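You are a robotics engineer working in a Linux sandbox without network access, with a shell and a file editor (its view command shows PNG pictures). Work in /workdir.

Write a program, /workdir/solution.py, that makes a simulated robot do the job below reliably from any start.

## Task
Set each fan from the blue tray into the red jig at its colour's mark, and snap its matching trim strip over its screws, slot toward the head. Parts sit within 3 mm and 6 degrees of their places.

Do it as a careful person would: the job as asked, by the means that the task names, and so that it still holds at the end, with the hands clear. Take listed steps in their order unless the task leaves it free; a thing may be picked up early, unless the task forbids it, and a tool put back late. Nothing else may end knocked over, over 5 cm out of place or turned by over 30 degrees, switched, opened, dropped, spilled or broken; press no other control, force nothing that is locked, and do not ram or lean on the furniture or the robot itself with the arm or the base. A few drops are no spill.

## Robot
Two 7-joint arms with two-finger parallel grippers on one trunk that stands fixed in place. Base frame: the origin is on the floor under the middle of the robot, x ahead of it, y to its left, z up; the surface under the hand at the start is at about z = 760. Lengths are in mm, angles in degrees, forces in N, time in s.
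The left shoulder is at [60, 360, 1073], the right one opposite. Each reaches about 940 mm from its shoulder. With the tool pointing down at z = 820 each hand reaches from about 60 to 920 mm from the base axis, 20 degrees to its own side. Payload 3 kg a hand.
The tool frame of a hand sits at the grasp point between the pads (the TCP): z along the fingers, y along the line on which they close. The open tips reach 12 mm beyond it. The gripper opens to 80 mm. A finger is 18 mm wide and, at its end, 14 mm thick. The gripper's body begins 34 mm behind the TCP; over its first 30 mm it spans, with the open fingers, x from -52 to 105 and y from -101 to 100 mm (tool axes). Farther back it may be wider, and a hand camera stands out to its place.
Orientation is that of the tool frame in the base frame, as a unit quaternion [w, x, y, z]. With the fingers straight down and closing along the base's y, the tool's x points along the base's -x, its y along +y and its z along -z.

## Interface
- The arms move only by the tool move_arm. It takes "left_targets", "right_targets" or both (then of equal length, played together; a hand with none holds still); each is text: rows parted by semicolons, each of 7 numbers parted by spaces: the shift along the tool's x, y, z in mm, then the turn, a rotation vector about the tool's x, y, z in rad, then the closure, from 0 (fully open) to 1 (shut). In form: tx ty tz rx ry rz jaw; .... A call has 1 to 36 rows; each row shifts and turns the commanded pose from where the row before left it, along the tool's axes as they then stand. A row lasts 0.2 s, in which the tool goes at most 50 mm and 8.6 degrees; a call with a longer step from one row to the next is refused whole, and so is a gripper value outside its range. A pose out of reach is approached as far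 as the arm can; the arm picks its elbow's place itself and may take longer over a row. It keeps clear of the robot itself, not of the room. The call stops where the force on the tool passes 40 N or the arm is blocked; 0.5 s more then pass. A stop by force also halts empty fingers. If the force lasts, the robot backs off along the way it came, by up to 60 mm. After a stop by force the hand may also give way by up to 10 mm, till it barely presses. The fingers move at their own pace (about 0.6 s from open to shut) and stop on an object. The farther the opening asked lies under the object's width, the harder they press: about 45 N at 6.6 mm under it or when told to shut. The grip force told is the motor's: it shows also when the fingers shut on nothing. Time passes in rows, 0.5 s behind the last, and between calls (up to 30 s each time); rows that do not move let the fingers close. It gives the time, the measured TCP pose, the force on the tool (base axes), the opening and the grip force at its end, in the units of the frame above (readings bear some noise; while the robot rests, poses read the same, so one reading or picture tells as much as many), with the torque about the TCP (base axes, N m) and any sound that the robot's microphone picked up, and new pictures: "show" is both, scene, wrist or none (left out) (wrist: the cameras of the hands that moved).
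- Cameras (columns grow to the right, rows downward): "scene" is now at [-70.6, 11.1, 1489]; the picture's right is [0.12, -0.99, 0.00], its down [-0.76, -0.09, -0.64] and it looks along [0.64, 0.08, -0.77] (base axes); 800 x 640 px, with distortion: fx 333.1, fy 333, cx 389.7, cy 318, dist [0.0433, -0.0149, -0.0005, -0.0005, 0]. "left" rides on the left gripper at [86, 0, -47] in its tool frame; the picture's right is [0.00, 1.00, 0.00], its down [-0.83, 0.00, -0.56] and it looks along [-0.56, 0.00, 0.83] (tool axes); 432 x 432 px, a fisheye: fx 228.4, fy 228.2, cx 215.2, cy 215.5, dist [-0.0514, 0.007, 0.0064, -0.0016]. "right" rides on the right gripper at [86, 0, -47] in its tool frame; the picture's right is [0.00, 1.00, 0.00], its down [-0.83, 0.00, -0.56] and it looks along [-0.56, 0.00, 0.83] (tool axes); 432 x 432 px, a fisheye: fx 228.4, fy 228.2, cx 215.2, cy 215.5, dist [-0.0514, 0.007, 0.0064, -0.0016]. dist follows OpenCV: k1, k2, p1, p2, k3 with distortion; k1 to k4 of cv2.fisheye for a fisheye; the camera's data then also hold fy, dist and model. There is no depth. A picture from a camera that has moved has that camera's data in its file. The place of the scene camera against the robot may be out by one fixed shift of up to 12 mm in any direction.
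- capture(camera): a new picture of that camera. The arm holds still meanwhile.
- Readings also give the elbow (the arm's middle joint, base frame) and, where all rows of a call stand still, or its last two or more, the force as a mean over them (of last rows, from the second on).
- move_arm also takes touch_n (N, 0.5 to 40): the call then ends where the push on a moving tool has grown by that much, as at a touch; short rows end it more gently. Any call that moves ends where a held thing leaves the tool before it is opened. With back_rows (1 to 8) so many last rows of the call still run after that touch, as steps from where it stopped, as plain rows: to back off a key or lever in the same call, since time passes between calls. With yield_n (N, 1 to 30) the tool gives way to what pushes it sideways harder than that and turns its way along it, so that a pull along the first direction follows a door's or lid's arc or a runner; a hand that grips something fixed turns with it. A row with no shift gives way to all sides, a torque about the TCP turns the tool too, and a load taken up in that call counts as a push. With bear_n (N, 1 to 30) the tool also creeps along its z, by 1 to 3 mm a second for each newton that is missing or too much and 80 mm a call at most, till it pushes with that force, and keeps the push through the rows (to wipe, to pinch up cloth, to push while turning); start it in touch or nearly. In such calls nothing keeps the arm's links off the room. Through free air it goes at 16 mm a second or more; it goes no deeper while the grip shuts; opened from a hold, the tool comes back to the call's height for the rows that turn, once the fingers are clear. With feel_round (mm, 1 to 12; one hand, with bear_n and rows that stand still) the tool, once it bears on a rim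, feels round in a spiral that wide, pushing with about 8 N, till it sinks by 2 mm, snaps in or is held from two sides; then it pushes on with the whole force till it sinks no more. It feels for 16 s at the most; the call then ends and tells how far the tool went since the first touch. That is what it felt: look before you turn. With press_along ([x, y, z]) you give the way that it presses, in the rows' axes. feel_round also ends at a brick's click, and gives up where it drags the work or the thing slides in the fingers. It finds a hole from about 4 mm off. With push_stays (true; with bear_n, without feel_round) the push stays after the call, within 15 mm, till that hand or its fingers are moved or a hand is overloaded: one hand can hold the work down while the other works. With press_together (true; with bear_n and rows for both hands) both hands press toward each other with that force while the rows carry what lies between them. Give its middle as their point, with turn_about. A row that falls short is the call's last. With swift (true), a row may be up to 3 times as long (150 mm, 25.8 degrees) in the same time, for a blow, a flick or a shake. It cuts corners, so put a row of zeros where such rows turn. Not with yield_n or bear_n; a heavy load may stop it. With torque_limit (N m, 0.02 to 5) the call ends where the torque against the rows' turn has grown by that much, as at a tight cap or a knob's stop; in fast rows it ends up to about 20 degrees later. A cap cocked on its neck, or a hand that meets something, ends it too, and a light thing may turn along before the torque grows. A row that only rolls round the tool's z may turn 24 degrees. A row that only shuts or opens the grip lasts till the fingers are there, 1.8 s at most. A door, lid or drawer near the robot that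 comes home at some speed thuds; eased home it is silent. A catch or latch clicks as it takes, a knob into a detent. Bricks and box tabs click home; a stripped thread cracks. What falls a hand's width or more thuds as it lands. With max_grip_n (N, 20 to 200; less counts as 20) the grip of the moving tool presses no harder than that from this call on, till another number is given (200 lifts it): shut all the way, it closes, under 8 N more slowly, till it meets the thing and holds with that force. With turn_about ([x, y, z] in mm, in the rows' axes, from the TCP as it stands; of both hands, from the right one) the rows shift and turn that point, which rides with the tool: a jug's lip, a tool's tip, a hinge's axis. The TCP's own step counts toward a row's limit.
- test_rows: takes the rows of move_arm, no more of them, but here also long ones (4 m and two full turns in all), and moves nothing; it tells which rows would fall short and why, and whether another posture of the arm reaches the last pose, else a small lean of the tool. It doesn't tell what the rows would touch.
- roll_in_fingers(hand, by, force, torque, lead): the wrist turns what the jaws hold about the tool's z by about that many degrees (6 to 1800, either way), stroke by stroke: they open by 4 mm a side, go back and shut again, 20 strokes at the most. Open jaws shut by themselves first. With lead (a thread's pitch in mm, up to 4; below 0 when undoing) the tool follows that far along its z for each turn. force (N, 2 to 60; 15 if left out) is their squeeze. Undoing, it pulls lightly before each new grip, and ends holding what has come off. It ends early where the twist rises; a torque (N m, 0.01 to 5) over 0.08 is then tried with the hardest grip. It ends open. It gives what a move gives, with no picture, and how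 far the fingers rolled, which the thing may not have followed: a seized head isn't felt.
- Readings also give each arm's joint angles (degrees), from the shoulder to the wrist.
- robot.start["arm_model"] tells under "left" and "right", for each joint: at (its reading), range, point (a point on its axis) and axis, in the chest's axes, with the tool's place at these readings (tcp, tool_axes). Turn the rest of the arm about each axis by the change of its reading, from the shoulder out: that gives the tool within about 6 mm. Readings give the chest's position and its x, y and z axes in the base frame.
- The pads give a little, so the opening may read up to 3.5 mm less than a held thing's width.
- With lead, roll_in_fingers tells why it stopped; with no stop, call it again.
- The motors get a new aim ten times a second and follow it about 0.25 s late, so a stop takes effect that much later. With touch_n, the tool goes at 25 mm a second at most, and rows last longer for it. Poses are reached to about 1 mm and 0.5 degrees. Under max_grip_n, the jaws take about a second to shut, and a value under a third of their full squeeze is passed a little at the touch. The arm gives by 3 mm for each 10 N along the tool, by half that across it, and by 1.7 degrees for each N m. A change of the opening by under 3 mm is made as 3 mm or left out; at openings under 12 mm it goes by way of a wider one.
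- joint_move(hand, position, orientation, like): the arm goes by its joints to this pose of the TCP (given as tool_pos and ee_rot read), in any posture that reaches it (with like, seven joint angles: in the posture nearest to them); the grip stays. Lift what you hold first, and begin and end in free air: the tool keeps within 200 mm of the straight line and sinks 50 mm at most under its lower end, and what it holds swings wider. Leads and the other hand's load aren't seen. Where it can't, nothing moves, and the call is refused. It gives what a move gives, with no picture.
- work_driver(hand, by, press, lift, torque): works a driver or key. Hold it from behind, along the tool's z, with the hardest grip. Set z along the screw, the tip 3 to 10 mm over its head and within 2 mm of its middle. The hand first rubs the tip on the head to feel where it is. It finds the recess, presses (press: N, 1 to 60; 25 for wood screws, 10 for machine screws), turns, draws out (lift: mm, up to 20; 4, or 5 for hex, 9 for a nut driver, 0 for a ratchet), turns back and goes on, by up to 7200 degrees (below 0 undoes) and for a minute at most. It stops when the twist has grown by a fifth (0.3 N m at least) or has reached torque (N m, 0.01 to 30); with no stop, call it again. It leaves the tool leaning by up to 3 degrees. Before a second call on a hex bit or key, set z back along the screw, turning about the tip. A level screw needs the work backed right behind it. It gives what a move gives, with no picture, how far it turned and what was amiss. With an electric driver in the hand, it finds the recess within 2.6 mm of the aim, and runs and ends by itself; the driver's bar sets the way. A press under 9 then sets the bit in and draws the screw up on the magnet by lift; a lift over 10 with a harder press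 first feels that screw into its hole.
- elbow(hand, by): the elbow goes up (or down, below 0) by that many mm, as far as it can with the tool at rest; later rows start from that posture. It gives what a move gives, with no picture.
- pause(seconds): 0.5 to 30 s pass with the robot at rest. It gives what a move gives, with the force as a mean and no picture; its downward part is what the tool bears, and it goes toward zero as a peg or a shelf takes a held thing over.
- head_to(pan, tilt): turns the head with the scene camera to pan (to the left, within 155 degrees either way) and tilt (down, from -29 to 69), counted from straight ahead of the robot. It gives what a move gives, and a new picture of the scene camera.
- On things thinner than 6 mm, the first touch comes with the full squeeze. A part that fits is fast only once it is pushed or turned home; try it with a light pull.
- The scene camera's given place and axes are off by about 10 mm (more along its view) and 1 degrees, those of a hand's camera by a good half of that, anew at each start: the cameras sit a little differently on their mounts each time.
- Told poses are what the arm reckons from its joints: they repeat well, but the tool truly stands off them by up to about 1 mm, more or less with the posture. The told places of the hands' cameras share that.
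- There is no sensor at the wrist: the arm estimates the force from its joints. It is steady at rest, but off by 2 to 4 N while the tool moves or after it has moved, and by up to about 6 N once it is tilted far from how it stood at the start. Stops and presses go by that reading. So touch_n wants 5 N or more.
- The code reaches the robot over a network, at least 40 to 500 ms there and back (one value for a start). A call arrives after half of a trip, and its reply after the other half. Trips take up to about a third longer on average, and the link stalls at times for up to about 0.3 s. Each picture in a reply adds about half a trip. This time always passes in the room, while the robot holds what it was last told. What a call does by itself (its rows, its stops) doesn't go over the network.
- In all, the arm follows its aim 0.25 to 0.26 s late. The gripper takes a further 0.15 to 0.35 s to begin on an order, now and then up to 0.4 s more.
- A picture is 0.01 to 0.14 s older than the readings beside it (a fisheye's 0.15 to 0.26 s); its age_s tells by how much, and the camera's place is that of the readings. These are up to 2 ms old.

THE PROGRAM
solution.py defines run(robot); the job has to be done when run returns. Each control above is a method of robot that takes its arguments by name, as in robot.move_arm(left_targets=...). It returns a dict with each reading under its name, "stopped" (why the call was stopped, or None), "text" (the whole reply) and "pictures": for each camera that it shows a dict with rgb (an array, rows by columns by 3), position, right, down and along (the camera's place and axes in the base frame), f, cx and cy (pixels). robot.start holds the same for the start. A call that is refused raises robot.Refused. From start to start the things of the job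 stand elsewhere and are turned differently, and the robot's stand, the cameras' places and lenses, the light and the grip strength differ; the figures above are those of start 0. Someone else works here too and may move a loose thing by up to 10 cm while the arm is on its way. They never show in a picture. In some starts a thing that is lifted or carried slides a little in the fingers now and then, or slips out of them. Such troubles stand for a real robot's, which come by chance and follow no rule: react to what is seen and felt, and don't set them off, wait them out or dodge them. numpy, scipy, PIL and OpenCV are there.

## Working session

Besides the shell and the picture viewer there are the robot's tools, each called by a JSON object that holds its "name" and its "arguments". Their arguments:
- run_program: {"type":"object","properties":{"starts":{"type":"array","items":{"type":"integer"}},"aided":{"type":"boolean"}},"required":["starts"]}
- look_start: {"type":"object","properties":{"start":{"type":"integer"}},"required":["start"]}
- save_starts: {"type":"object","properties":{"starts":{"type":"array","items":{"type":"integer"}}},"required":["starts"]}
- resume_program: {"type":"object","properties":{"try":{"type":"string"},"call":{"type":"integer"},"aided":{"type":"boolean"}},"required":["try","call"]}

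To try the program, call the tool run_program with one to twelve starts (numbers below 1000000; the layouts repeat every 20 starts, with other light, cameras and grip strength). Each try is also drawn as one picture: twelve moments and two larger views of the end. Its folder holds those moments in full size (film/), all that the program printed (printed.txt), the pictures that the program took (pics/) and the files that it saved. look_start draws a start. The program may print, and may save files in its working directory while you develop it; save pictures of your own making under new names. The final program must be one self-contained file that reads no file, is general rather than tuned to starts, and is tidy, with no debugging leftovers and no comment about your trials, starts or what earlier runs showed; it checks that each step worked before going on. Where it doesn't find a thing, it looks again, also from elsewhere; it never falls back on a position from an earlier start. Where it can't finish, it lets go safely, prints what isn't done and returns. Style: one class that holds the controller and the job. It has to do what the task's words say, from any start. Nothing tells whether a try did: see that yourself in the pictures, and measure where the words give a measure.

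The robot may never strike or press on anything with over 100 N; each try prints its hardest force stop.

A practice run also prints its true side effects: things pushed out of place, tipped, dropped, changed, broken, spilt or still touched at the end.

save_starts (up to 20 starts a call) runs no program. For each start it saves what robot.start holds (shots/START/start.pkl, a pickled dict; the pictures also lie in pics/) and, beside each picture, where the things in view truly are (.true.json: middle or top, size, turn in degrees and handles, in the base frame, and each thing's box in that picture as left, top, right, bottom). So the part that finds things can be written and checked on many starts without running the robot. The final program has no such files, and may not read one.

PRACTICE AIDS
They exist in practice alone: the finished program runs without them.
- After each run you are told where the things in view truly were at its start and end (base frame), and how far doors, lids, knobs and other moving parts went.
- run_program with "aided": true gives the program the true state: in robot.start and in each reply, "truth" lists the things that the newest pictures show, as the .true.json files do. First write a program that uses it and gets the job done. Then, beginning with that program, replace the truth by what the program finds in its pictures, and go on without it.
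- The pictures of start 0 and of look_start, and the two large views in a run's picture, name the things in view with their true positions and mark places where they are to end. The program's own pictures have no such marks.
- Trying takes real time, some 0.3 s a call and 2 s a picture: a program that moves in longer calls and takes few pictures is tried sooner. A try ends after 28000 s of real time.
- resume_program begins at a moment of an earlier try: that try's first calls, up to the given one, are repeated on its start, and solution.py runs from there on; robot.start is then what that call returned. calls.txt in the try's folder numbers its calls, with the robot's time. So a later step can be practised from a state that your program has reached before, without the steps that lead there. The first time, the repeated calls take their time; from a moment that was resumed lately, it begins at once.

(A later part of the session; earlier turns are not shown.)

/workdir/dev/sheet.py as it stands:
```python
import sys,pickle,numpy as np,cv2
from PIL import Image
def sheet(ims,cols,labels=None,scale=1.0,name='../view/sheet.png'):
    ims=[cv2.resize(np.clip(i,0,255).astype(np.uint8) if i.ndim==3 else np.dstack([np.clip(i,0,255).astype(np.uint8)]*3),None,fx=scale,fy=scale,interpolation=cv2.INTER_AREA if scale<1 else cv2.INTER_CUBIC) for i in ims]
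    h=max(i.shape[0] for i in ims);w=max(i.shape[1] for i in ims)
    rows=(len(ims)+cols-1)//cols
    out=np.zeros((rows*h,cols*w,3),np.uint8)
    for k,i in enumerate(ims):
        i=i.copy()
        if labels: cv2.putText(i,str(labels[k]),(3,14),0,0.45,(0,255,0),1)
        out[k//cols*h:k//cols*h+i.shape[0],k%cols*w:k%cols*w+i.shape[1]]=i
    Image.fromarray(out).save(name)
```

{"name": "run_program", "arguments": {"starts": [120,121,122,123,124,125,126,127,128,129]}}

```text
start 120: the program ran to its end; ended at 731 s after 392 calls; force stops 0; side effects: none; picture: runs/035_start120/film.png
truly, at the start (base frame, mm): pink tray fan middle [502.0, 347.0, 789.0], turned 1.0 degrees; blue tray fan middle [499.0, 495.0, 789.0], turned 1.0 degrees; yellow tray fan middle [504.0, 273.0, 789.0], turned 1.0 degrees; purple tray fan middle [500.0, 421.0, 789.0], turned 1.0 degrees; pink trim strip middle [495.0, -253.0, 777.0], turned 0.0 degrees; blue trim strip middle [495.0, -341.0, 777.0], turned 0.0 degrees; yellow trim strip middle [495.0, -209.0, 777.0], turned 0.0 degrees; purple trim strip middle [495.0, -297.0, 777.0], turned 0.0 degrees; carton flap middle [777.0, -110.0, 950.0], turned to -0.0 degrees (shut 0.0, open 150.0); trim strip middle [715.0, 140.0, 801.0], turned 0.0 degrees; trim strip middle [715.0, 315.0, 801.0], turned 0.0 degrees; finished hand fan middle [726.0, 140.0, 783.0], turned 0.0 degrees; finished hand fan middle [726.0, 315.0, 783.0], turned 0.0 degrees; fan tray middle [502.0, 384.0, 767.0], turned -89.0 degrees; batch card middle [720.0, -270.0, 760.0], turned -90.0 degrees; fan carton middle [780.0, -110.0, 855.0], turned -90.0 degrees
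truly, at the end (base frame, mm): pink tray fan middle [519.0, 114.0, 797.0], turned 0.0 degrees; blue tray fan middle [518.0, 38.0, 797.0], turned 0.0 degrees; yellow tray fan middle [518.0, -38.0, 797.0], turned 0.0 degrees; purple tray fan middle [518.0, -114.0, 797.0], turned 0.0 degrees; pink trim strip middle [478.0, 114.0, 813.0], turned 0.0 degrees; blue trim strip middle [477.0, 38.0, 813.0], turned 0.0 degrees; yellow trim strip middle [477.0, -38.0, 813.0], turned -1.0 degrees; purple trim strip middle [477.0, -114.0, 813.0], turned 0.0 degrees; fan tray middle [502.0, 384.0, 767.0], turned -89.0 degrees; trim strip middle [715.0, 315.0, 801.0], turned 0.0 degrees; finished hand fan middle [726.0, 315.0, 783.0], turned 0.0 degrees; batch card middle [720.0, -270.0, 760.0], turned -90.0 degrees; carton flap middle [777.0, -110.0, 950.0], turned to -0.0 degrees (shut 0.0, open 150.0); battery cell middle [762.0, 564.0, 771.0], turned -158.0 degrees; handle shell middle [767.0, 550.0, 766.0], turned -68.0 degrees; fan head middle [814.0, 315.0, 788.0], turned to 0.0 degrees (shut 0.0, open 80.0)
truly, parts that move: carton flap turns from 0 (shut) to 150 (open) degrees: -0 at the start, -0 to -0 on the way, -0 at the end; carton flap turns from 0 (shut) to 150 (open) degrees: -0 at the start, -0 to -0 on the way, -0 at the end; carton flap turns from 0 (shut) to 150 (open) degrees: 125 at the start, 125 to 125 on the way, 125 at the end; top pedestal drawer slides from 0 (shut) to 455 (open) mm: 0 at the start, 0 to 0 on the way, 0 at the end; fan head turns from 0 (shut) to 80 (open) degrees: 0 at the start, 0 to 0 on the way, 0 at the end; fan impeller turns from 0 (shut) to 360 (open) degrees: 0 at the start, 0 to 0 on the way, 0 at the end; direction switch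 slides from 0 (shut) to 8 (open) mm: -0 at the start, -0 to -0 on the way, -0 at the end; fan head turns from 0 (shut) to 80 (open) degrees: 0 at the start, 0 to 0 on the way, 0 at the end
The purple trim strip: stopped in row 12 (right hand): the held thing left the tool.

start 121: the program ran to its end; ended at 574 s after 365 calls; force stops 0; side effects: none; picture: runs/035_start121/film.png
truly, at the start (base frame, mm): pink tray fan middle [628.0, 279.0, 789.0], turned 2.0 degrees; blue tray fan middle [623.0, 427.0, 789.0], turned 2.0 degrees; yellow tray fan middle [631.0, 205.0, 789.0], turned 2.0 degrees; purple tray fan middle [625.0, 353.0, 789.0], turned 2.0 degrees; pink trim strip middle [595.0, -303.0, 777.0], turned 0.0 degrees; blue trim strip middle [595.0, -391.0, 777.0], turned 0.0 degrees; yellow trim strip middle [595.0, -259.0, 777.0], turned 0.0 degrees; purple trim strip middle [595.0, -347.0, 777.0], turned 0.0 degrees; fan tray middle [628.0, 316.0, 767.0], turned -88.0 degrees; trim strip middle [815.0, 265.0, 801.0], turned 0.0 degrees; trim strip middle [815.0, 90.0, 801.0], turned 0.0 degrees; finished hand fan middle [826.0, 265.0, 783.0], turned 0.0 degrees; finished hand fan middle [826.0, 90.0, 783.0], turned 0.0 degrees; carton flap middle [877.0, -160.0, 950.0], turned to -0.0 degrees (shut 0.0, open 150.0); fan head middle [914.0, 265.0, 788.0], turned to 0.0 degrees (shut 0.0, open 80.0); fan carton middle [880.0, -160.0, 855.0], turned -90.0 degrees
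truly, at the end (base frame, mm): pink tray fan middle [618.0, 64.0, 797.0], turned 0.0 degrees; blue tray fan middle [619.0, -12.0, 797.0], turned 0.0 degrees; yellow tray fan middle [618.0, -89.0, 797.0], turned 0.0 degrees; purple tray fan middle [618.0, -164.0, 797.0], turned 0.0 degrees; pink trim strip middle [577.0, 64.0, 813.0], turned 0.0 degrees; blue trim strip middle [578.0, -12.0, 813.0], turned 0.0 degrees; yellow trim strip middle [577.0, -88.0, 813.0], turned 0.0 degrees; purple trim strip middle [577.0, -164.0, 813.0], turned 0.0 degrees; fan tray middle [628.0, 316.0, 767.0], turned -88.0 degrees; trim strip middle [815.0, 265.0, 801.0], turned 0.0 degrees; finished hand fan middle [826.0, 265.0, 783.0], turned 0.0 degrees; batch card middle [820.0, -320.0, 760.0], turned -90.0 degrees
truly, parts that move: carton flap turns from 0 (shut) to 150 (open) degrees: -0 at the start, -0 to 125 on the way, -0 at the end; fan head turns from 0 (shut) to 80 (open) degrees: 0 at the start, 0 to 0 on the way, 0 at the end; carton flap turns from 0 (shut) to 150 (open) degrees: -0 at the start, -0 to -0 on the way, -0 at the end; carton flap turns from 0 (shut) to 150 (open) degrees: 125 at the start, 125 to 125 on the way, 125 at the end; top pedestal drawer slides from 0 (shut) to 455 (open) mm: 0 at the start, 0 to 0 on the way, 0 at the end; fan impeller turns from 0 (shut) to 360 (open) degrees: 0 at the start, 0 to 0 on the way, 0 at the end; fan head turns from 0 (shut) to 80 (open) degrees: 0 at the start, 0 to 0 on the way, 0 at the end; fan head turns from 0 (shut) to 80 (open) degrees: 0 at the start, 0 to 0 on the way, 0 at the end
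The blue fan: stopped in row 4 (left hand): the held thing left the tool.

start 122: the program ran to its end; ended at 658 s after 333 calls; force stops 0; side effects: none; picture: runs/035_start122/film.png
truly, at the start (base frame, mm): pink tray fan middle [649.0, 214.0, 789.0], turned -9.0 degrees; blue tray fan middle [672.0, 360.0, 789.0], turned -9.0 degrees; yellow tray fan middle [637.0, 141.0, 789.0], turned -9.0 degrees; purple tray fan middle [660.0, 287.0, 789.0], turned -9.0 degrees; pink trim strip middle [645.0, -353.0, 777.0], turned 0.0 degrees; blue trim strip middle [645.0, -441.0, 777.0], turned 0.0 degrees; yellow trim strip middle [645.0, -309.0, 777.0], turned 0.0 degrees; purple trim strip middle [645.0, -397.0, 777.0], turned 0.0 degrees; fan tray middle [656.0, 251.0, 767.0], turned -99.0 degrees; carton flap middle [927.0, -210.0, 950.0], turned to -0.0 degrees (shut 0.0, open 150.0); batch card middle [870.0, -370.0, 760.0], turned -90.0 degrees; fan carton middle [930.0, -210.0, 855.0], turned -90.0 degrees
truly, at the end (base frame, mm): pink tray fan middle [668.0, 14.0, 797.0], turned 0.0 degrees; blue tray fan middle [668.0, -62.0, 797.0], turned 0.0 degrees; yellow tray fan middle [668.0, -138.0, 797.0], turned 0.0 degrees; purple tray fan middle [668.0, -214.0, 797.0], turned 0.0 degrees; pink trim strip middle [627.0, 14.0, 813.0], turned 0.0 degrees; blue trim strip middle [627.0, -62.0, 813.0], turned 0.0 degrees; yellow trim strip middle [627.0, -138.0, 813.0], turned 0.0 degrees; purple trim strip middle [627.0, -214.0, 813.0], turned 0.0 degrees; fan tray middle [656.0, 251.0, 767.0], turned -99.0 degrees; trim strip middle [865.0, 215.0, 801.0], turned 0.0 degrees
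truly, parts that move: carton flap turns from 0 (shut) to 150 (open) degrees: -0 at the start, -0 to -0 on the way, -0 at the end; carton flap turns from 0 (shut) to 150 (open) degrees: -0 at the start, -0 to -0 on the way, -0 at the end; carton flap turns from 0 (shut) to 150 (open) degrees: 125 at the start, 125 to 125 on the way, 125 at the end; fan head turns from 0 (shut) to 80 (open) degrees: 0 at the start, 0 to 0 on the way, 0 at the end; top pedestal drawer slides from 0 (shut) to 455 (open) mm: 0 at the start, 0 to 0 on the way, 0 at the end; fan impeller turns from 0 (shut) to 360 (open) degrees: 0 at the start, 0 to 0 on the way, 0 at the end; fan head turns from 0 (shut) to 80 (open) degrees: 0 at the start, 0 to 0 on the way, 0 at the end; fan head turns from 0 (shut) to 80 (open) degrees: 0 at the start, 0 to 0 on the way, 0 at the end

start 123: the program ran to its end; ended at 525 s after 334 calls; force stops 0; side effects: none; picture: runs/035_start123/film.png
truly, at the start (base frame, mm): pink tray fan middle [614.0, 358.0, 789.0], turned -3.0 degrees; blue tray fan middle [620.0, 505.0, 789.0], turned -3.0 degrees; yellow tray fan middle [611.0, 284.0, 789.0], turned -3.0 degrees; purple tray fan middle [617.0, 431.0, 789.0], turned -3.0 degrees; pink trim strip middle [595.0, -203.0, 777.0], turned 0.0 degrees; blue trim strip middle [595.0, -291.0, 777.0], turned 0.0 degrees; yellow trim strip middle [595.0, -159.0, 777.0], turned 0.0 degrees; purple trim strip middle [595.0, -247.0, 777.0], turned 0.0 degrees; carton flap middle [877.0, -60.0, 950.0], turned to -0.0 degrees (shut 0.0, open 150.0); fan tray middle [617.0, 395.0, 767.0], turned -92.0 degrees; batch card middle [820.0, -220.0, 760.0], turned -90.0 degrees; fan carton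 middle [880.0, -60.0, 855.0], turned -90.0 degrees; trim strip middle [815.0, 190.0, 801.0], turned 0.0 degrees; trim strip middle [815.0, 365.0, 801.0], turned 0.0 degrees; carton flap middle [932.0, 50.0, 979.0], turned to 125.0 degrees (shut 0.0, open 150.0); finished hand fan middle [826.0, 190.0, 783.0], turned 0.0 degrees
truly, at the end (base frame, mm): pink tray fan middle [619.0, 164.0, 797.0], turned 0.0 degrees; blue tray fan middle [618.0, 88.0, 797.0], turned 0.0 degrees; yellow tray fan middle [619.0, 12.0, 797.0], turned 0.0 degrees; purple tray fan middle [619.0, -64.0, 797.0], turned 0.0 degrees; pink trim strip middle [577.0, 164.0, 813.0], turned 0.0 degrees; blue trim strip middle [577.0, 88.0, 813.0], turned 0.0 degrees; yellow trim strip middle [578.0, 12.0, 813.0], turned 0.0 degrees; purple trim strip middle [578.0, -64.0, 813.0], turned 0.0 degrees; fan tray middle [617.0, 395.0, 767.0], turned -92.0 degrees; trim strip middle [815.0, 365.0, 801.0], turned 0.0 degrees; finished hand fan middle [826.0, 365.0, 783.0], turned 0.0 degrees; batch card middle [820.0, -220.0, 760.0], turned -90.0 degrees
truly, parts that move: carton flap turns from 0 (shut) to 150 (open) degrees: -0 at the start, -0 to -0 on the way, -0 at the end; carton flap turns from 0 (shut) to 150 (open) degrees: 125 at the start, 125 to 125 on the way, 125 at the end; fan head turns from 0 (shut) to 80 (open) degrees: 0 at the start, 0 to 0 on the way, 0 at the end; carton flap turns from 0 (shut) to 150 (open) degrees: -0 at the start, -0 to -0 on the way, -0 at the end; top pedestal drawer slides from 0 (shut) to 455 (open) mm: 0 at the start, 0 to 0 on the way, 0 at the end; fan impeller turns from 0 (shut) to 360 (open) degrees: 0 at the start, 0 to 0 on the way, 0 at the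 end; fan head turns from 0 (shut) to 80 (open) degrees: 0 at the start, 0 to 0 on the way, 0 at the end; fan head turns from 0 (shut) to 80 (open) degrees: 0 at the start, 0 to 0 on the way, 0 at the end

start 124: the program ran to its end; ended at 571 s after 364 calls; force stops 0; side effects: none; picture: runs/035_start124/film.png
truly, at the start (base frame, mm): pink tray fan middle [545.0, 234.0, 789.0], turned 1.0 degrees; blue tray fan middle [542.0, 382.0, 789.0], turned 1.0 degrees; yellow tray fan middle [546.0, 160.0, 789.0], turned 1.0 degrees; purple tray fan middle [544.0, 308.0, 789.0], turned 1.0 degrees; pink trim strip middle [545.0, -353.0, 777.0], turned 0.0 degrees; blue trim strip middle [545.0, -441.0, 777.0], turned 0.0 degrees; yellow trim strip middle [545.0, -309.0, 777.0], turned 0.0 degrees; purple trim strip middle [545.0, -397.0, 777.0], turned 0.0 degrees; trim strip middle [765.0, 215.0, 801.0], turned 0.0 degrees; fan tray middle [545.0, 271.0, 767.0], turned -89.0 degrees; trim strip middle [765.0, 40.0, 801.0], turned 0.0 degrees; finished hand fan middle [776.0, 215.0, 783.0], turned 0.0 degrees; carton flap middle [827.0, -210.0, 950.0], turned to -0.0 degrees (shut 0.0, open 150.0); finished hand fan middle [776.0, 40.0, 783.0], turned 0.0 degrees; carton flap middle [882.0, -100.0, 979.0], turned to 125.0 degrees (shut 0.0, open 150.0); fan head middle [864.0, 215.0, 788.0], turned to 0.0 degrees (shut 0.0, open 80.0)
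truly, at the end (base frame, mm): pink tray fan middle [568.0, 14.0, 797.0], turned 0.0 degrees; blue tray fan middle [568.0, -62.0, 797.0], turned 0.0 degrees; yellow tray fan middle [568.0, -138.0, 797.0], turned 0.0 degrees; purple tray fan middle [568.0, -214.0, 797.0], turned 0.0 degrees; pink trim strip middle [527.0, 14.0, 813.0], turned 0.0 degrees; blue trim strip middle [527.0, -62.0, 813.0], turned 0.0 degrees; yellow trim strip middle [527.0, -138.0, 813.0], turned 0.0 degrees; purple trim strip middle [527.0, -214.0, 813.0], turned 0.0 degrees; fan tray middle [545.0, 271.0, 767.0], turned -89.0 degrees; trim strip middle [765.0, 215.0, 801.0], turned 0.0 degrees; finished hand fan middle [776.0, 215.0, 783.0], turned 0.0 degrees; batch card middle [770.0, -370.0, 760.0], turned -90.0 degrees; trim strip middle [765.0, 40.0, 801.0], turned 0.0 degrees; carton flap middle [827.0, -210.0, 950.0], turned to -0.0 degrees (shut 0.0, open 150.0); battery cell middle [812.0, 464.0, 771.0], turned -158.0 degrees; handle shell middle [817.0, 450.0, 766.0], turned -68.0 degrees
truly, parts that move: carton flap turns from 0 (shut) to 150 (open) degrees: -0 at the start, -0 to -0 on the way, -0 at the end; carton flap turns from 0 (shut) to 150 (open) degrees: 125 at the start, 125 to 125 on the way, 125 at the end; fan head turns from 0 (shut) to 80 (open) degrees: 0 at the start, 0 to 0 on the way, 0 at the end; carton flap turns from 0 (shut) to 150 (open) degrees: -0 at the start, -0 to 125 on the way, -0 at the end; top pedestal drawer slides from 0 (shut) to 455 (open) mm: 0 at the start, 0 to 0 on the way, 0 at the end; fan impeller turns from 0 (shut) to 360 (open) degrees: 0 at the start, 0 to 0 on the way, 0 at the end; fan head turns from 0 (shut) to 80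 (open) degrees: 0 at the start, 0 to 0 on the way, 0 at the end; fan head turns from 0 (shut) to 80 (open) degrees: 0 at the start, 0 to 0 on the way, 0 at the end
The purple fan: stopped in row 5 (left hand): the held thing left the tool.

start 125: the program ran to its end; ended at 527 s after 334 calls; force stops 0; side effects: none; picture: runs/035_start125/film.png
truly, at the start (base frame, mm): pink tray fan middle [592.0, 275.0, 789.0], turned 2.0 degrees; blue tray fan middle [587.0, 422.0, 789.0], turned 2.0 degrees; yellow tray fan middle [594.0, 201.0, 789.0], turned 2.0 degrees; purple tray fan middle [589.0, 348.0, 789.0], turned 2.0 degrees; pink trim strip middle [595.0, -303.0, 777.0], turned 0.0 degrees; blue trim strip middle [595.0, -391.0, 777.0], turned 0.0 degrees; yellow trim strip middle [595.0, -259.0, 777.0], turned 0.0 degrees; purple trim strip middle [595.0, -347.0, 777.0], turned 0.0 degrees; fan tray middle [592.0, 312.0, 767.0], turned -88.0 degrees; trim strip middle [815.0, 265.0, 801.0], turned 0.0 degrees; trim strip middle [815.0, 90.0, 801.0], turned 0.0 degrees; finished hand fan middle [826.0, 265.0, 783.0], turned 0.0 degrees; finished hand fan middle [826.0, 90.0, 783.0], turned 0.0 degrees; carton flap middle [877.0, -160.0, 950.0], turned to -0.0 degrees (shut 0.0, open 150.0); batch card middle [820.0, -320.0, 760.0], turned -90.0 degrees; fan carton middle [880.0, -160.0, 855.0], turned -90.0 degrees
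truly, at the end (base frame, mm): pink tray fan middle [619.0, 64.0, 797.0], turned 0.0 degrees; blue tray fan middle [618.0, -12.0, 797.0], turned 0.0 degrees; yellow tray fan middle [618.0, -88.0, 797.0], turned 0.0 degrees; purple tray fan middle [618.0, -164.0, 797.0], turned 0.0 degrees; pink trim strip middle [578.0, 64.0, 813.0], turned 0.0 degrees; blue trim strip middle [577.0, -12.0, 813.0], turned 0.0 degrees; yellow trim strip middle [577.0, -88.0, 813.0], turned 0.0 degrees; purple trim strip middle [577.0, -164.0, 813.0], turned 0.0 degrees; fan tray middle [592.0, 312.0, 767.0], turned -88.0 degrees; trim strip middle [815.0, 265.0, 801.0], turned 0.0 degrees; finished hand fan middle [826.0, 265.0, 783.0], turned 0.0 degrees; batch card middle [820.0, -320.0, 760.0], turned -90.0 degrees
truly, parts that move: carton flap turns from 0 (shut) to 150 (open) degrees: -0 at the start, -0 to 125 on the way, -0 at the end; carton flap turns from 0 (shut) to 150 (open) degrees: -0 at the start, -0 to -0 on the way, -0 at the end; carton flap turns from 0 (shut) to 150 (open) degrees: 125 at the start, 125 to 125 on the way, 125 at the end; fan head turns from 0 (shut) to 80 (open) degrees: 0 at the start, 0 to 0 on the way, 0 at the end; top pedestal drawer slides from 0 (shut) to 455 (open) mm: 0 at the start, 0 to 0 on the way, 0 at the end; fan impeller turns from 0 (shut) to 360 (open) degrees: 0 at the start, 0 to 0 on the way, 0 at the end; fan head turns from 0 (shut) to 80 (open) degrees: 0 at the start, 0 to 0 on the way, 0 at the end; fan head turns from 0 (shut) to 80 (open) degrees: 0 at the start, 0 to 0 on the way, 0 at the end

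start 126: the program ran to its end; ended at 624 s after 335 calls; force stops 0; side effects: none; picture: runs/035_start126/film.png
truly, at the start (base frame, mm): pink tray fan middle [667.0, 345.0, 789.0], turned 4.0 degrees; blue tray fan middle [657.0, 493.0, 789.0], turned 4.0 degrees; yellow tray fan middle [671.0, 271.0, 789.0], turned 4.0 degrees; purple tray fan middle [662.0, 419.0, 789.0], turned 4.0 degrees; pink trim strip middle [645.0, -203.0, 777.0], turned 0.0 degrees; blue trim strip middle [645.0, -291.0, 777.0], turned 0.0 degrees; yellow trim strip middle [645.0, -159.0, 777.0], turned 0.0 degrees; purple trim strip middle [645.0, -247.0, 777.0], turned 0.0 degrees; fan tray middle [665.0, 383.0, 767.0], turned -86.0 degrees; trim strip middle [865.0, 190.0, 801.0], turned 0.0 degrees; carton flap middle [927.0, -60.0, 950.0], turned to -0.0 degrees (shut 0.0, open 150.0); trim strip middle [865.0, 365.0, 801.0], turned 0.0 degrees; finished hand fan middle [876.0, 190.0, 783.0], turned 0.0 degrees; finished hand fan middle [876.0, 365.0, 783.0], turned 0.0 degrees; carton flap middle [982.0, 50.0, 979.0], turned to 125.0 degrees (shut 0.0, open 150.0)
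truly, at the end (base frame, mm): pink tray fan middle [668.0, 164.0, 797.0], turned 0.0 degrees; blue tray fan middle [669.0, 88.0, 797.0], turned 0.0 degrees; yellow tray fan middle [669.0, 12.0, 797.0], turned 0.0 degrees; purple tray fan middle [669.0, -64.0, 797.0], turned 0.0 degrees; pink trim strip middle [627.0, 164.0, 813.0], turned 0.0 degrees; blue trim strip middle [627.0, 88.0, 813.0], turned 0.0 degrees; yellow trim strip middle [628.0, 12.0, 813.0], turned 0.0 degrees; purple trim strip middle [628.0, -64.0, 813.0], turned 0.0 degrees; fan tray middle [665.0, 383.0, 767.0], turned -86.0 degrees; trim strip middle [865.0, 365.0, 801.0], turned 0.0 degrees
truly, parts that move: carton flap turns from 0 (shut) to 150 (open) degrees: -0 at the start, -0 to -0 on the way, -0 at the end; carton flap turns from 0 (shut) to 150 (open) degrees: 125 at the start, 125 to 125 on the way, 125 at the end; carton flap turns from 0 (shut) to 150 (open) degrees: -0 at the start, -0 to 125 on the way, -0 at the end; fan head turns from 0 (shut) to 80 (open) degrees: 0 at the start, 0 to 0 on the way, 0 at the end; top pedestal drawer slides from 0 (shut) to 455 (open) mm: 0 at the start, 0 to 0 on the way, 0 at the end; fan impeller turns from 0 (shut) to 360 (open) degrees: 0 at the start, 0 to 0 on the way, 0 at the end; fan head turns from 0 (shut) to 80 (open) degrees: 0 at the start, 0 to 0 on the way, 0 at the end; fan head turns from 0 (shut) to 80 (open) degrees: 0 at the start, 0 to 0 on the way, 0 at the end

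start 127: the program ran to its end; ended at 567 s after 333 calls; force stops 0; side effects: none; picture: runs/035_start127/film.png
truly, at the start (base frame, mm): pink tray fan middle [571.0, 328.0, 789.0], turned 1.0 degrees; blue tray fan middle [567.0, 476.0, 789.0], turned 1.0 degrees; yellow tray fan middle [573.0, 254.0, 789.0], turned 1.0 degrees; purple tray fan middle [569.0, 402.0, 789.0], turned 1.0 degrees; pink trim strip middle [545.0, -253.0, 777.0], turned 0.0 degrees; blue trim strip middle [545.0, -341.0, 777.0], turned 0.0 degrees; yellow trim strip middle [545.0, -209.0, 777.0], turned 0.0 degrees; purple trim strip middle [545.0, -297.0, 777.0], turned 0.0 degrees; carton flap middle [827.0, -110.0, 950.0], turned to -0.0 degrees (shut 0.0, open 150.0); trim strip middle [765.0, 315.0, 801.0], turned 0.0 degrees; batch card middle [770.0, -270.0, 760.0], turned -90.0 degrees; finished hand fan middle [776.0, 315.0, 783.0], turned 0.0 degrees; trim strip middle [765.0, 140.0, 801.0], turned 0.0 degrees; fan tray middle [571.0, 365.0, 767.0], turned -89.0 degrees; fan carton middle [830.0, -110.0, 855.0], turned -90.0 degrees; finished hand fan middle [776.0, 140.0, 783.0], turned 0.0 degrees
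truly, at the end (base frame, mm): pink tray fan middle [568.0, 114.0, 797.0], turned 0.0 degrees; blue tray fan middle [569.0, 38.0, 797.0], turned 0.0 degrees; yellow tray fan middle [568.0, -38.0, 797.0], turned 0.0 degrees; purple tray fan middle [568.0, -114.0, 797.0], turned 0.0 degrees; pink trim strip middle [527.0, 114.0, 813.0], turned 0.0 degrees; blue trim strip middle [528.0, 38.0, 813.0], turned 0.0 degrees; yellow trim strip middle [527.0, -38.0, 813.0], turned 0.0 degrees; purple trim strip middle [527.0, -114.0, 813.0], turned 0.0 degrees; fan tray middle [571.0, 365.0, 767.0], turned -89.0 degrees; trim strip middle [765.0, 315.0, 801.0], turned 0.0 degrees; finished hand fan middle [776.0, 315.0, 783.0], turned 0.0 degrees; batch card middle [770.0, -270.0, 760.0], turned -90.0 degrees; carton flap middle [827.0, -110.0, 950.0], turned to -0.0 degrees (shut 0.0, open 150.0); trim strip middle [765.0, 140.0, 801.0], turned 0.0 degrees
truly, parts that move: carton flap turns from 0 (shut) to 150 (open) degrees: -0 at the start, -0 to -0 on the way, -0 at the end; carton flap turns from 0 (shut) to 150 (open) degrees: -0 at the start, -0 to -0 on the way, -0 at the end; carton flap turns from 0 (shut) to 150 (open) degrees: 125 at the start, 125 to 125 on the way, 125 at the end; fan head turns from 0 (shut) to 80 (open) degrees: 0 at the start, 0 to 0 on the way, 0 at the end; top pedestal drawer slides from 0 (shut) to 455 (open) mm: 0 at the start, 0 to 0 on the way, 0 at the end; fan impeller turns from 0 (shut) to 360 (open) degrees: 0 at the start, 0 to 0 on the way, 0 at the end; direction switch slides from 0 (shut) to 8 (open) mm: -0 at the start, -0 to -0 on the way, -0 at the end; fan head turns from 0 (shut) to 80 (open) degrees: 0 at the start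, 0 to 0 on the way, 0 at the end

start 128: the program ran to its end; ended at 585 s after 333 calls; force stops 0; side effects: none; picture: runs/035_start128/film.png
truly, at the start (base frame, mm): pink tray fan middle [561.0, 352.0, 789.0], turned 2.0 degrees; blue tray fan middle [556.0, 500.0, 789.0], turned 2.0 degrees; yellow tray fan middle [564.0, 278.0, 789.0], turned 2.0 degrees; purple tray fan middle [558.0, 426.0, 789.0], turned 2.0 degrees; pink trim strip middle [545.0, -253.0, 777.0], turned 0.0 degrees; blue trim strip middle [545.0, -341.0, 777.0], turned 0.0 degrees; yellow trim strip middle [545.0, -209.0, 777.0], turned 0.0 degrees; purple trim strip middle [545.0, -297.0, 777.0], turned 0.0 degrees; carton flap middle [827.0, -110.0, 950.0], turned to -0.0 degrees (shut 0.0, open 150.0); fan tray middle [561.0, 389.0, 767.0], turned -88.0 degrees; fan carton middle [830.0, -110.0, 855.0], turned -90.0 degrees; carton flap middle [882.0, 0.0, 979.0], turned to 125.0 degrees (shut 0.0, open 150.0); fan carton middle [830.0, 0.0, 855.0], turned -90.0 degrees; batch card middle [770.0, -270.0, 760.0], turned -90.0 degrees; trim strip middle [765.0, 315.0, 801.0], turned 0.0 degrees; trim strip middle [765.0, 140.0, 801.0], turned 0.0 degrees
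truly, at the end (base frame, mm): pink tray fan middle [569.0, 114.0, 797.0], turned 0.0 degrees; blue tray fan middle [569.0, 38.0, 797.0], turned 0.0 degrees; yellow tray fan middle [568.0, -38.0, 797.0], turned 0.0 degrees; purple tray fan middle [568.0, -114.0, 797.0], turned 0.0 degrees; pink trim strip middle [528.0, 114.0, 813.0], turned 0.0 degrees; blue trim strip middle [528.0, 38.0, 813.0], turned 0.0 degrees; yellow trim strip middle [527.0, -38.0, 813.0], turned 0.0 degrees; purple trim strip middle [527.0, -114.0, 813.0], turned 0.0 degrees; fan tray middle [561.0, 389.0, 767.0], turned -88.0 degrees; trim strip middle [765.0, 315.0, 801.0], turned 0.0 degrees; finished hand fan middle [776.0, 315.0, 783.0], turned 0.0 degrees; batch card middle [770.0, -270.0, 760.0], turned -90.0 degrees; trim strip middle [765.0, 140.0, 801.0], turned 0.0 degrees; carton flap middle [827.0, -110.0, 950.0], turned to -0.0 degrees (shut 0.0, open 150.0); battery cell middle [812.0, 564.0, 771.0], turned -158.0 degrees
truly, parts that move: carton flap turns from 0 (shut) to 150 (open) degrees: -0 at the start, -0 to -0 on the way, -0 at the end; carton flap turns from 0 (shut) to 150 (open) degrees: 125 at the start, 125 to 125 on the way, 125 at the end; fan head turns from 0 (shut) to 80 (open) degrees: 0 at the start, 0 to 0 on the way, 0 at the end; carton flap turns from 0 (shut) to 150 (open) degrees: -0 at the start, -0 to 125 on the way, -0 at the end; top pedestal drawer slides from 0 (shut) to 455 (open) mm: 0 at the start, 0 to 0 on the way, 0 at the end; fan impeller turns from 0 (shut) to 360 (open) degrees: 0 at the start, 0 to 0 on the way, 0 at the end; fan button slides from 0 (shut) to 1 (open) mm: -0 at the start, -0 to -0 on the way, -0 at the end;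 fan head turns from 0 (shut) to 80 (open) degrees: 0 at the start, 0 to 0 on the way, 0 at the end

start 129: the program ran to its end; ended at 645 s after 367 calls; force stops 0; side effects: none; picture: runs/035_start129/film.png
truly, at the start (base frame, mm): pink tray fan middle [615.0, 424.0, 789.0], turned 1.0 degrees; blue tray fan middle [612.0, 572.0, 789.0], turned 1.0 degrees; yellow tray fan middle [617.0, 350.0, 789.0], turned 1.0 degrees; purple tray fan middle [614.0, 498.0, 789.0], turned 1.0 degrees; pink trim strip middle [595.0, -153.0, 777.0], turned 0.0 degrees; blue trim strip middle [595.0, -241.0, 777.0], turned 0.0 degrees; yellow trim strip middle [595.0, -109.0, 777.0], turned 0.0 degrees; purple trim strip middle [595.0, -197.0, 777.0], turned 0.0 degrees; carton flap middle [877.0, -10.0, 950.0], turned to -0.0 degrees (shut 0.0, open 150.0); batch card middle [820.0, -170.0, 760.0], turned -90.0 degrees; fan tray middle [615.0, 461.0, 767.0], turned -89.0 degrees; fan carton middle [880.0, -10.0, 855.0], turned -90.0 degrees; trim strip middle [815.0, 240.0, 801.0], turned 0.0 degrees; fan carton middle [880.0, 100.0, 855.0], turned -90.0 degrees; carton flap middle [932.0, 100.0, 979.0], turned to 125.0 degrees (shut 0.0, open 150.0); finished hand fan middle [826.0, 240.0, 783.0], turned 0.0 degrees
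truly, at the end (base frame, mm): pink tray fan middle [618.0, 214.0, 797.0], turned 0.0 degrees; blue tray fan middle [618.0, 138.0, 797.0], turned 0.0 degrees; yellow tray fan middle [618.0, 62.0, 797.0], turned 0.0 degrees; purple tray fan middle [618.0, -14.0, 797.0], turned 0.0 degrees; pink trim strip middle [577.0, 214.0, 813.0], turned 0.0 degrees; blue trim strip middle [577.0, 138.0, 813.0], turned 0.0 degrees; yellow trim strip middle [577.0, 62.0, 813.0], turned 0.0 degrees; purple trim strip middle [577.0, -14.0, 813.0], turned 0.0 degrees; fan tray middle [615.0, 461.0, 767.0], turned -89.0 degrees; trim strip middle [815.0, 415.0, 801.0], turned 0.0 degrees; finished hand fan middle [826.0, 415.0, 783.0], turned 0.0 degrees; batch card middle [820.0, -170.0, 760.0], turned -90.0 degrees
truly, parts that move: carton flap turns from 0 (shut) to 150 (open) degrees: -0 at the start, -0 to -0 on the way, -0 at the end; carton flap turns from 0 (shut) to 150 (open) degrees: 125 at the start, 125 to 125 on the way, 125 at the end; fan head turns from 0 (shut) to 80 (open) degrees: 0 at the start, 0 to 0 on the way, 0 at the end; carton flap turns from 0 (shut) to 150 (open) degrees: -0 at the start, -0 to 125 on the way, -0 at the end; top pedestal drawer slides from 0 (shut) to 455 (open) mm: 0 at the start, 0 to 0 on the way, 0 at the end; fan impeller turns from 0 (shut) to 360 (open) degrees: 0 at the start, 0 to 0 on the way, 0 at the end; fan head turns from 0 (shut) to 80 (open) degrees: 0 at the start, 0 to 0 on the way, 0 at the end; fan head turns from 0 (shut) to 80 (open) degrees: 0 at the start, 0 to 0 on the way, 0 at the end
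The pink fan: stopped in row 4 (left hand): the held thing left the tool.
```

```bash
cd /workdir/dev; cat endsheet.py; python endsheet.py '035*'; for d in ../runs/035*; do echo $d; cat $d/printed.txt; done
```

```text
import sys,glob
from sheet import *
ims=[];lab=[]
for d in sorted(glob.glob(f'../runs/{sys.argv[1]}')):
    fs=sorted(glob.glob(d+'/pics/*_right.png'),key=lambda f:int(f.split('/')[-1].split('_')[0]))[-8:]
    for f in fs[0::2]:
        im=np.array(Image.open(f).convert('RGB')).astype(float)
        ims.append(255*(im[40:270,176:256]/255)**0.8); lab.append(d[-3:])
sheet(ims,20,lab,1.15)
../runs/035_start120
The purple trim strip: stopped in row 12 (right hand): the held thing left the tool.
../runs/035_start121
The blue fan: stopped in row 4 (left hand): the held thing left the tool.
../runs/035_start122
../runs/035_start123
../runs/035_start124
The purple fan: stopped in row 5 (left hand): the held thing left the tool.
../runs/035_start125
../runs/035_start126
../runs/035_start127
../runs/035_start128
../runs/035_start129
The pink fan: stopped in row 4 (left hand): the held thing left the tool.
```

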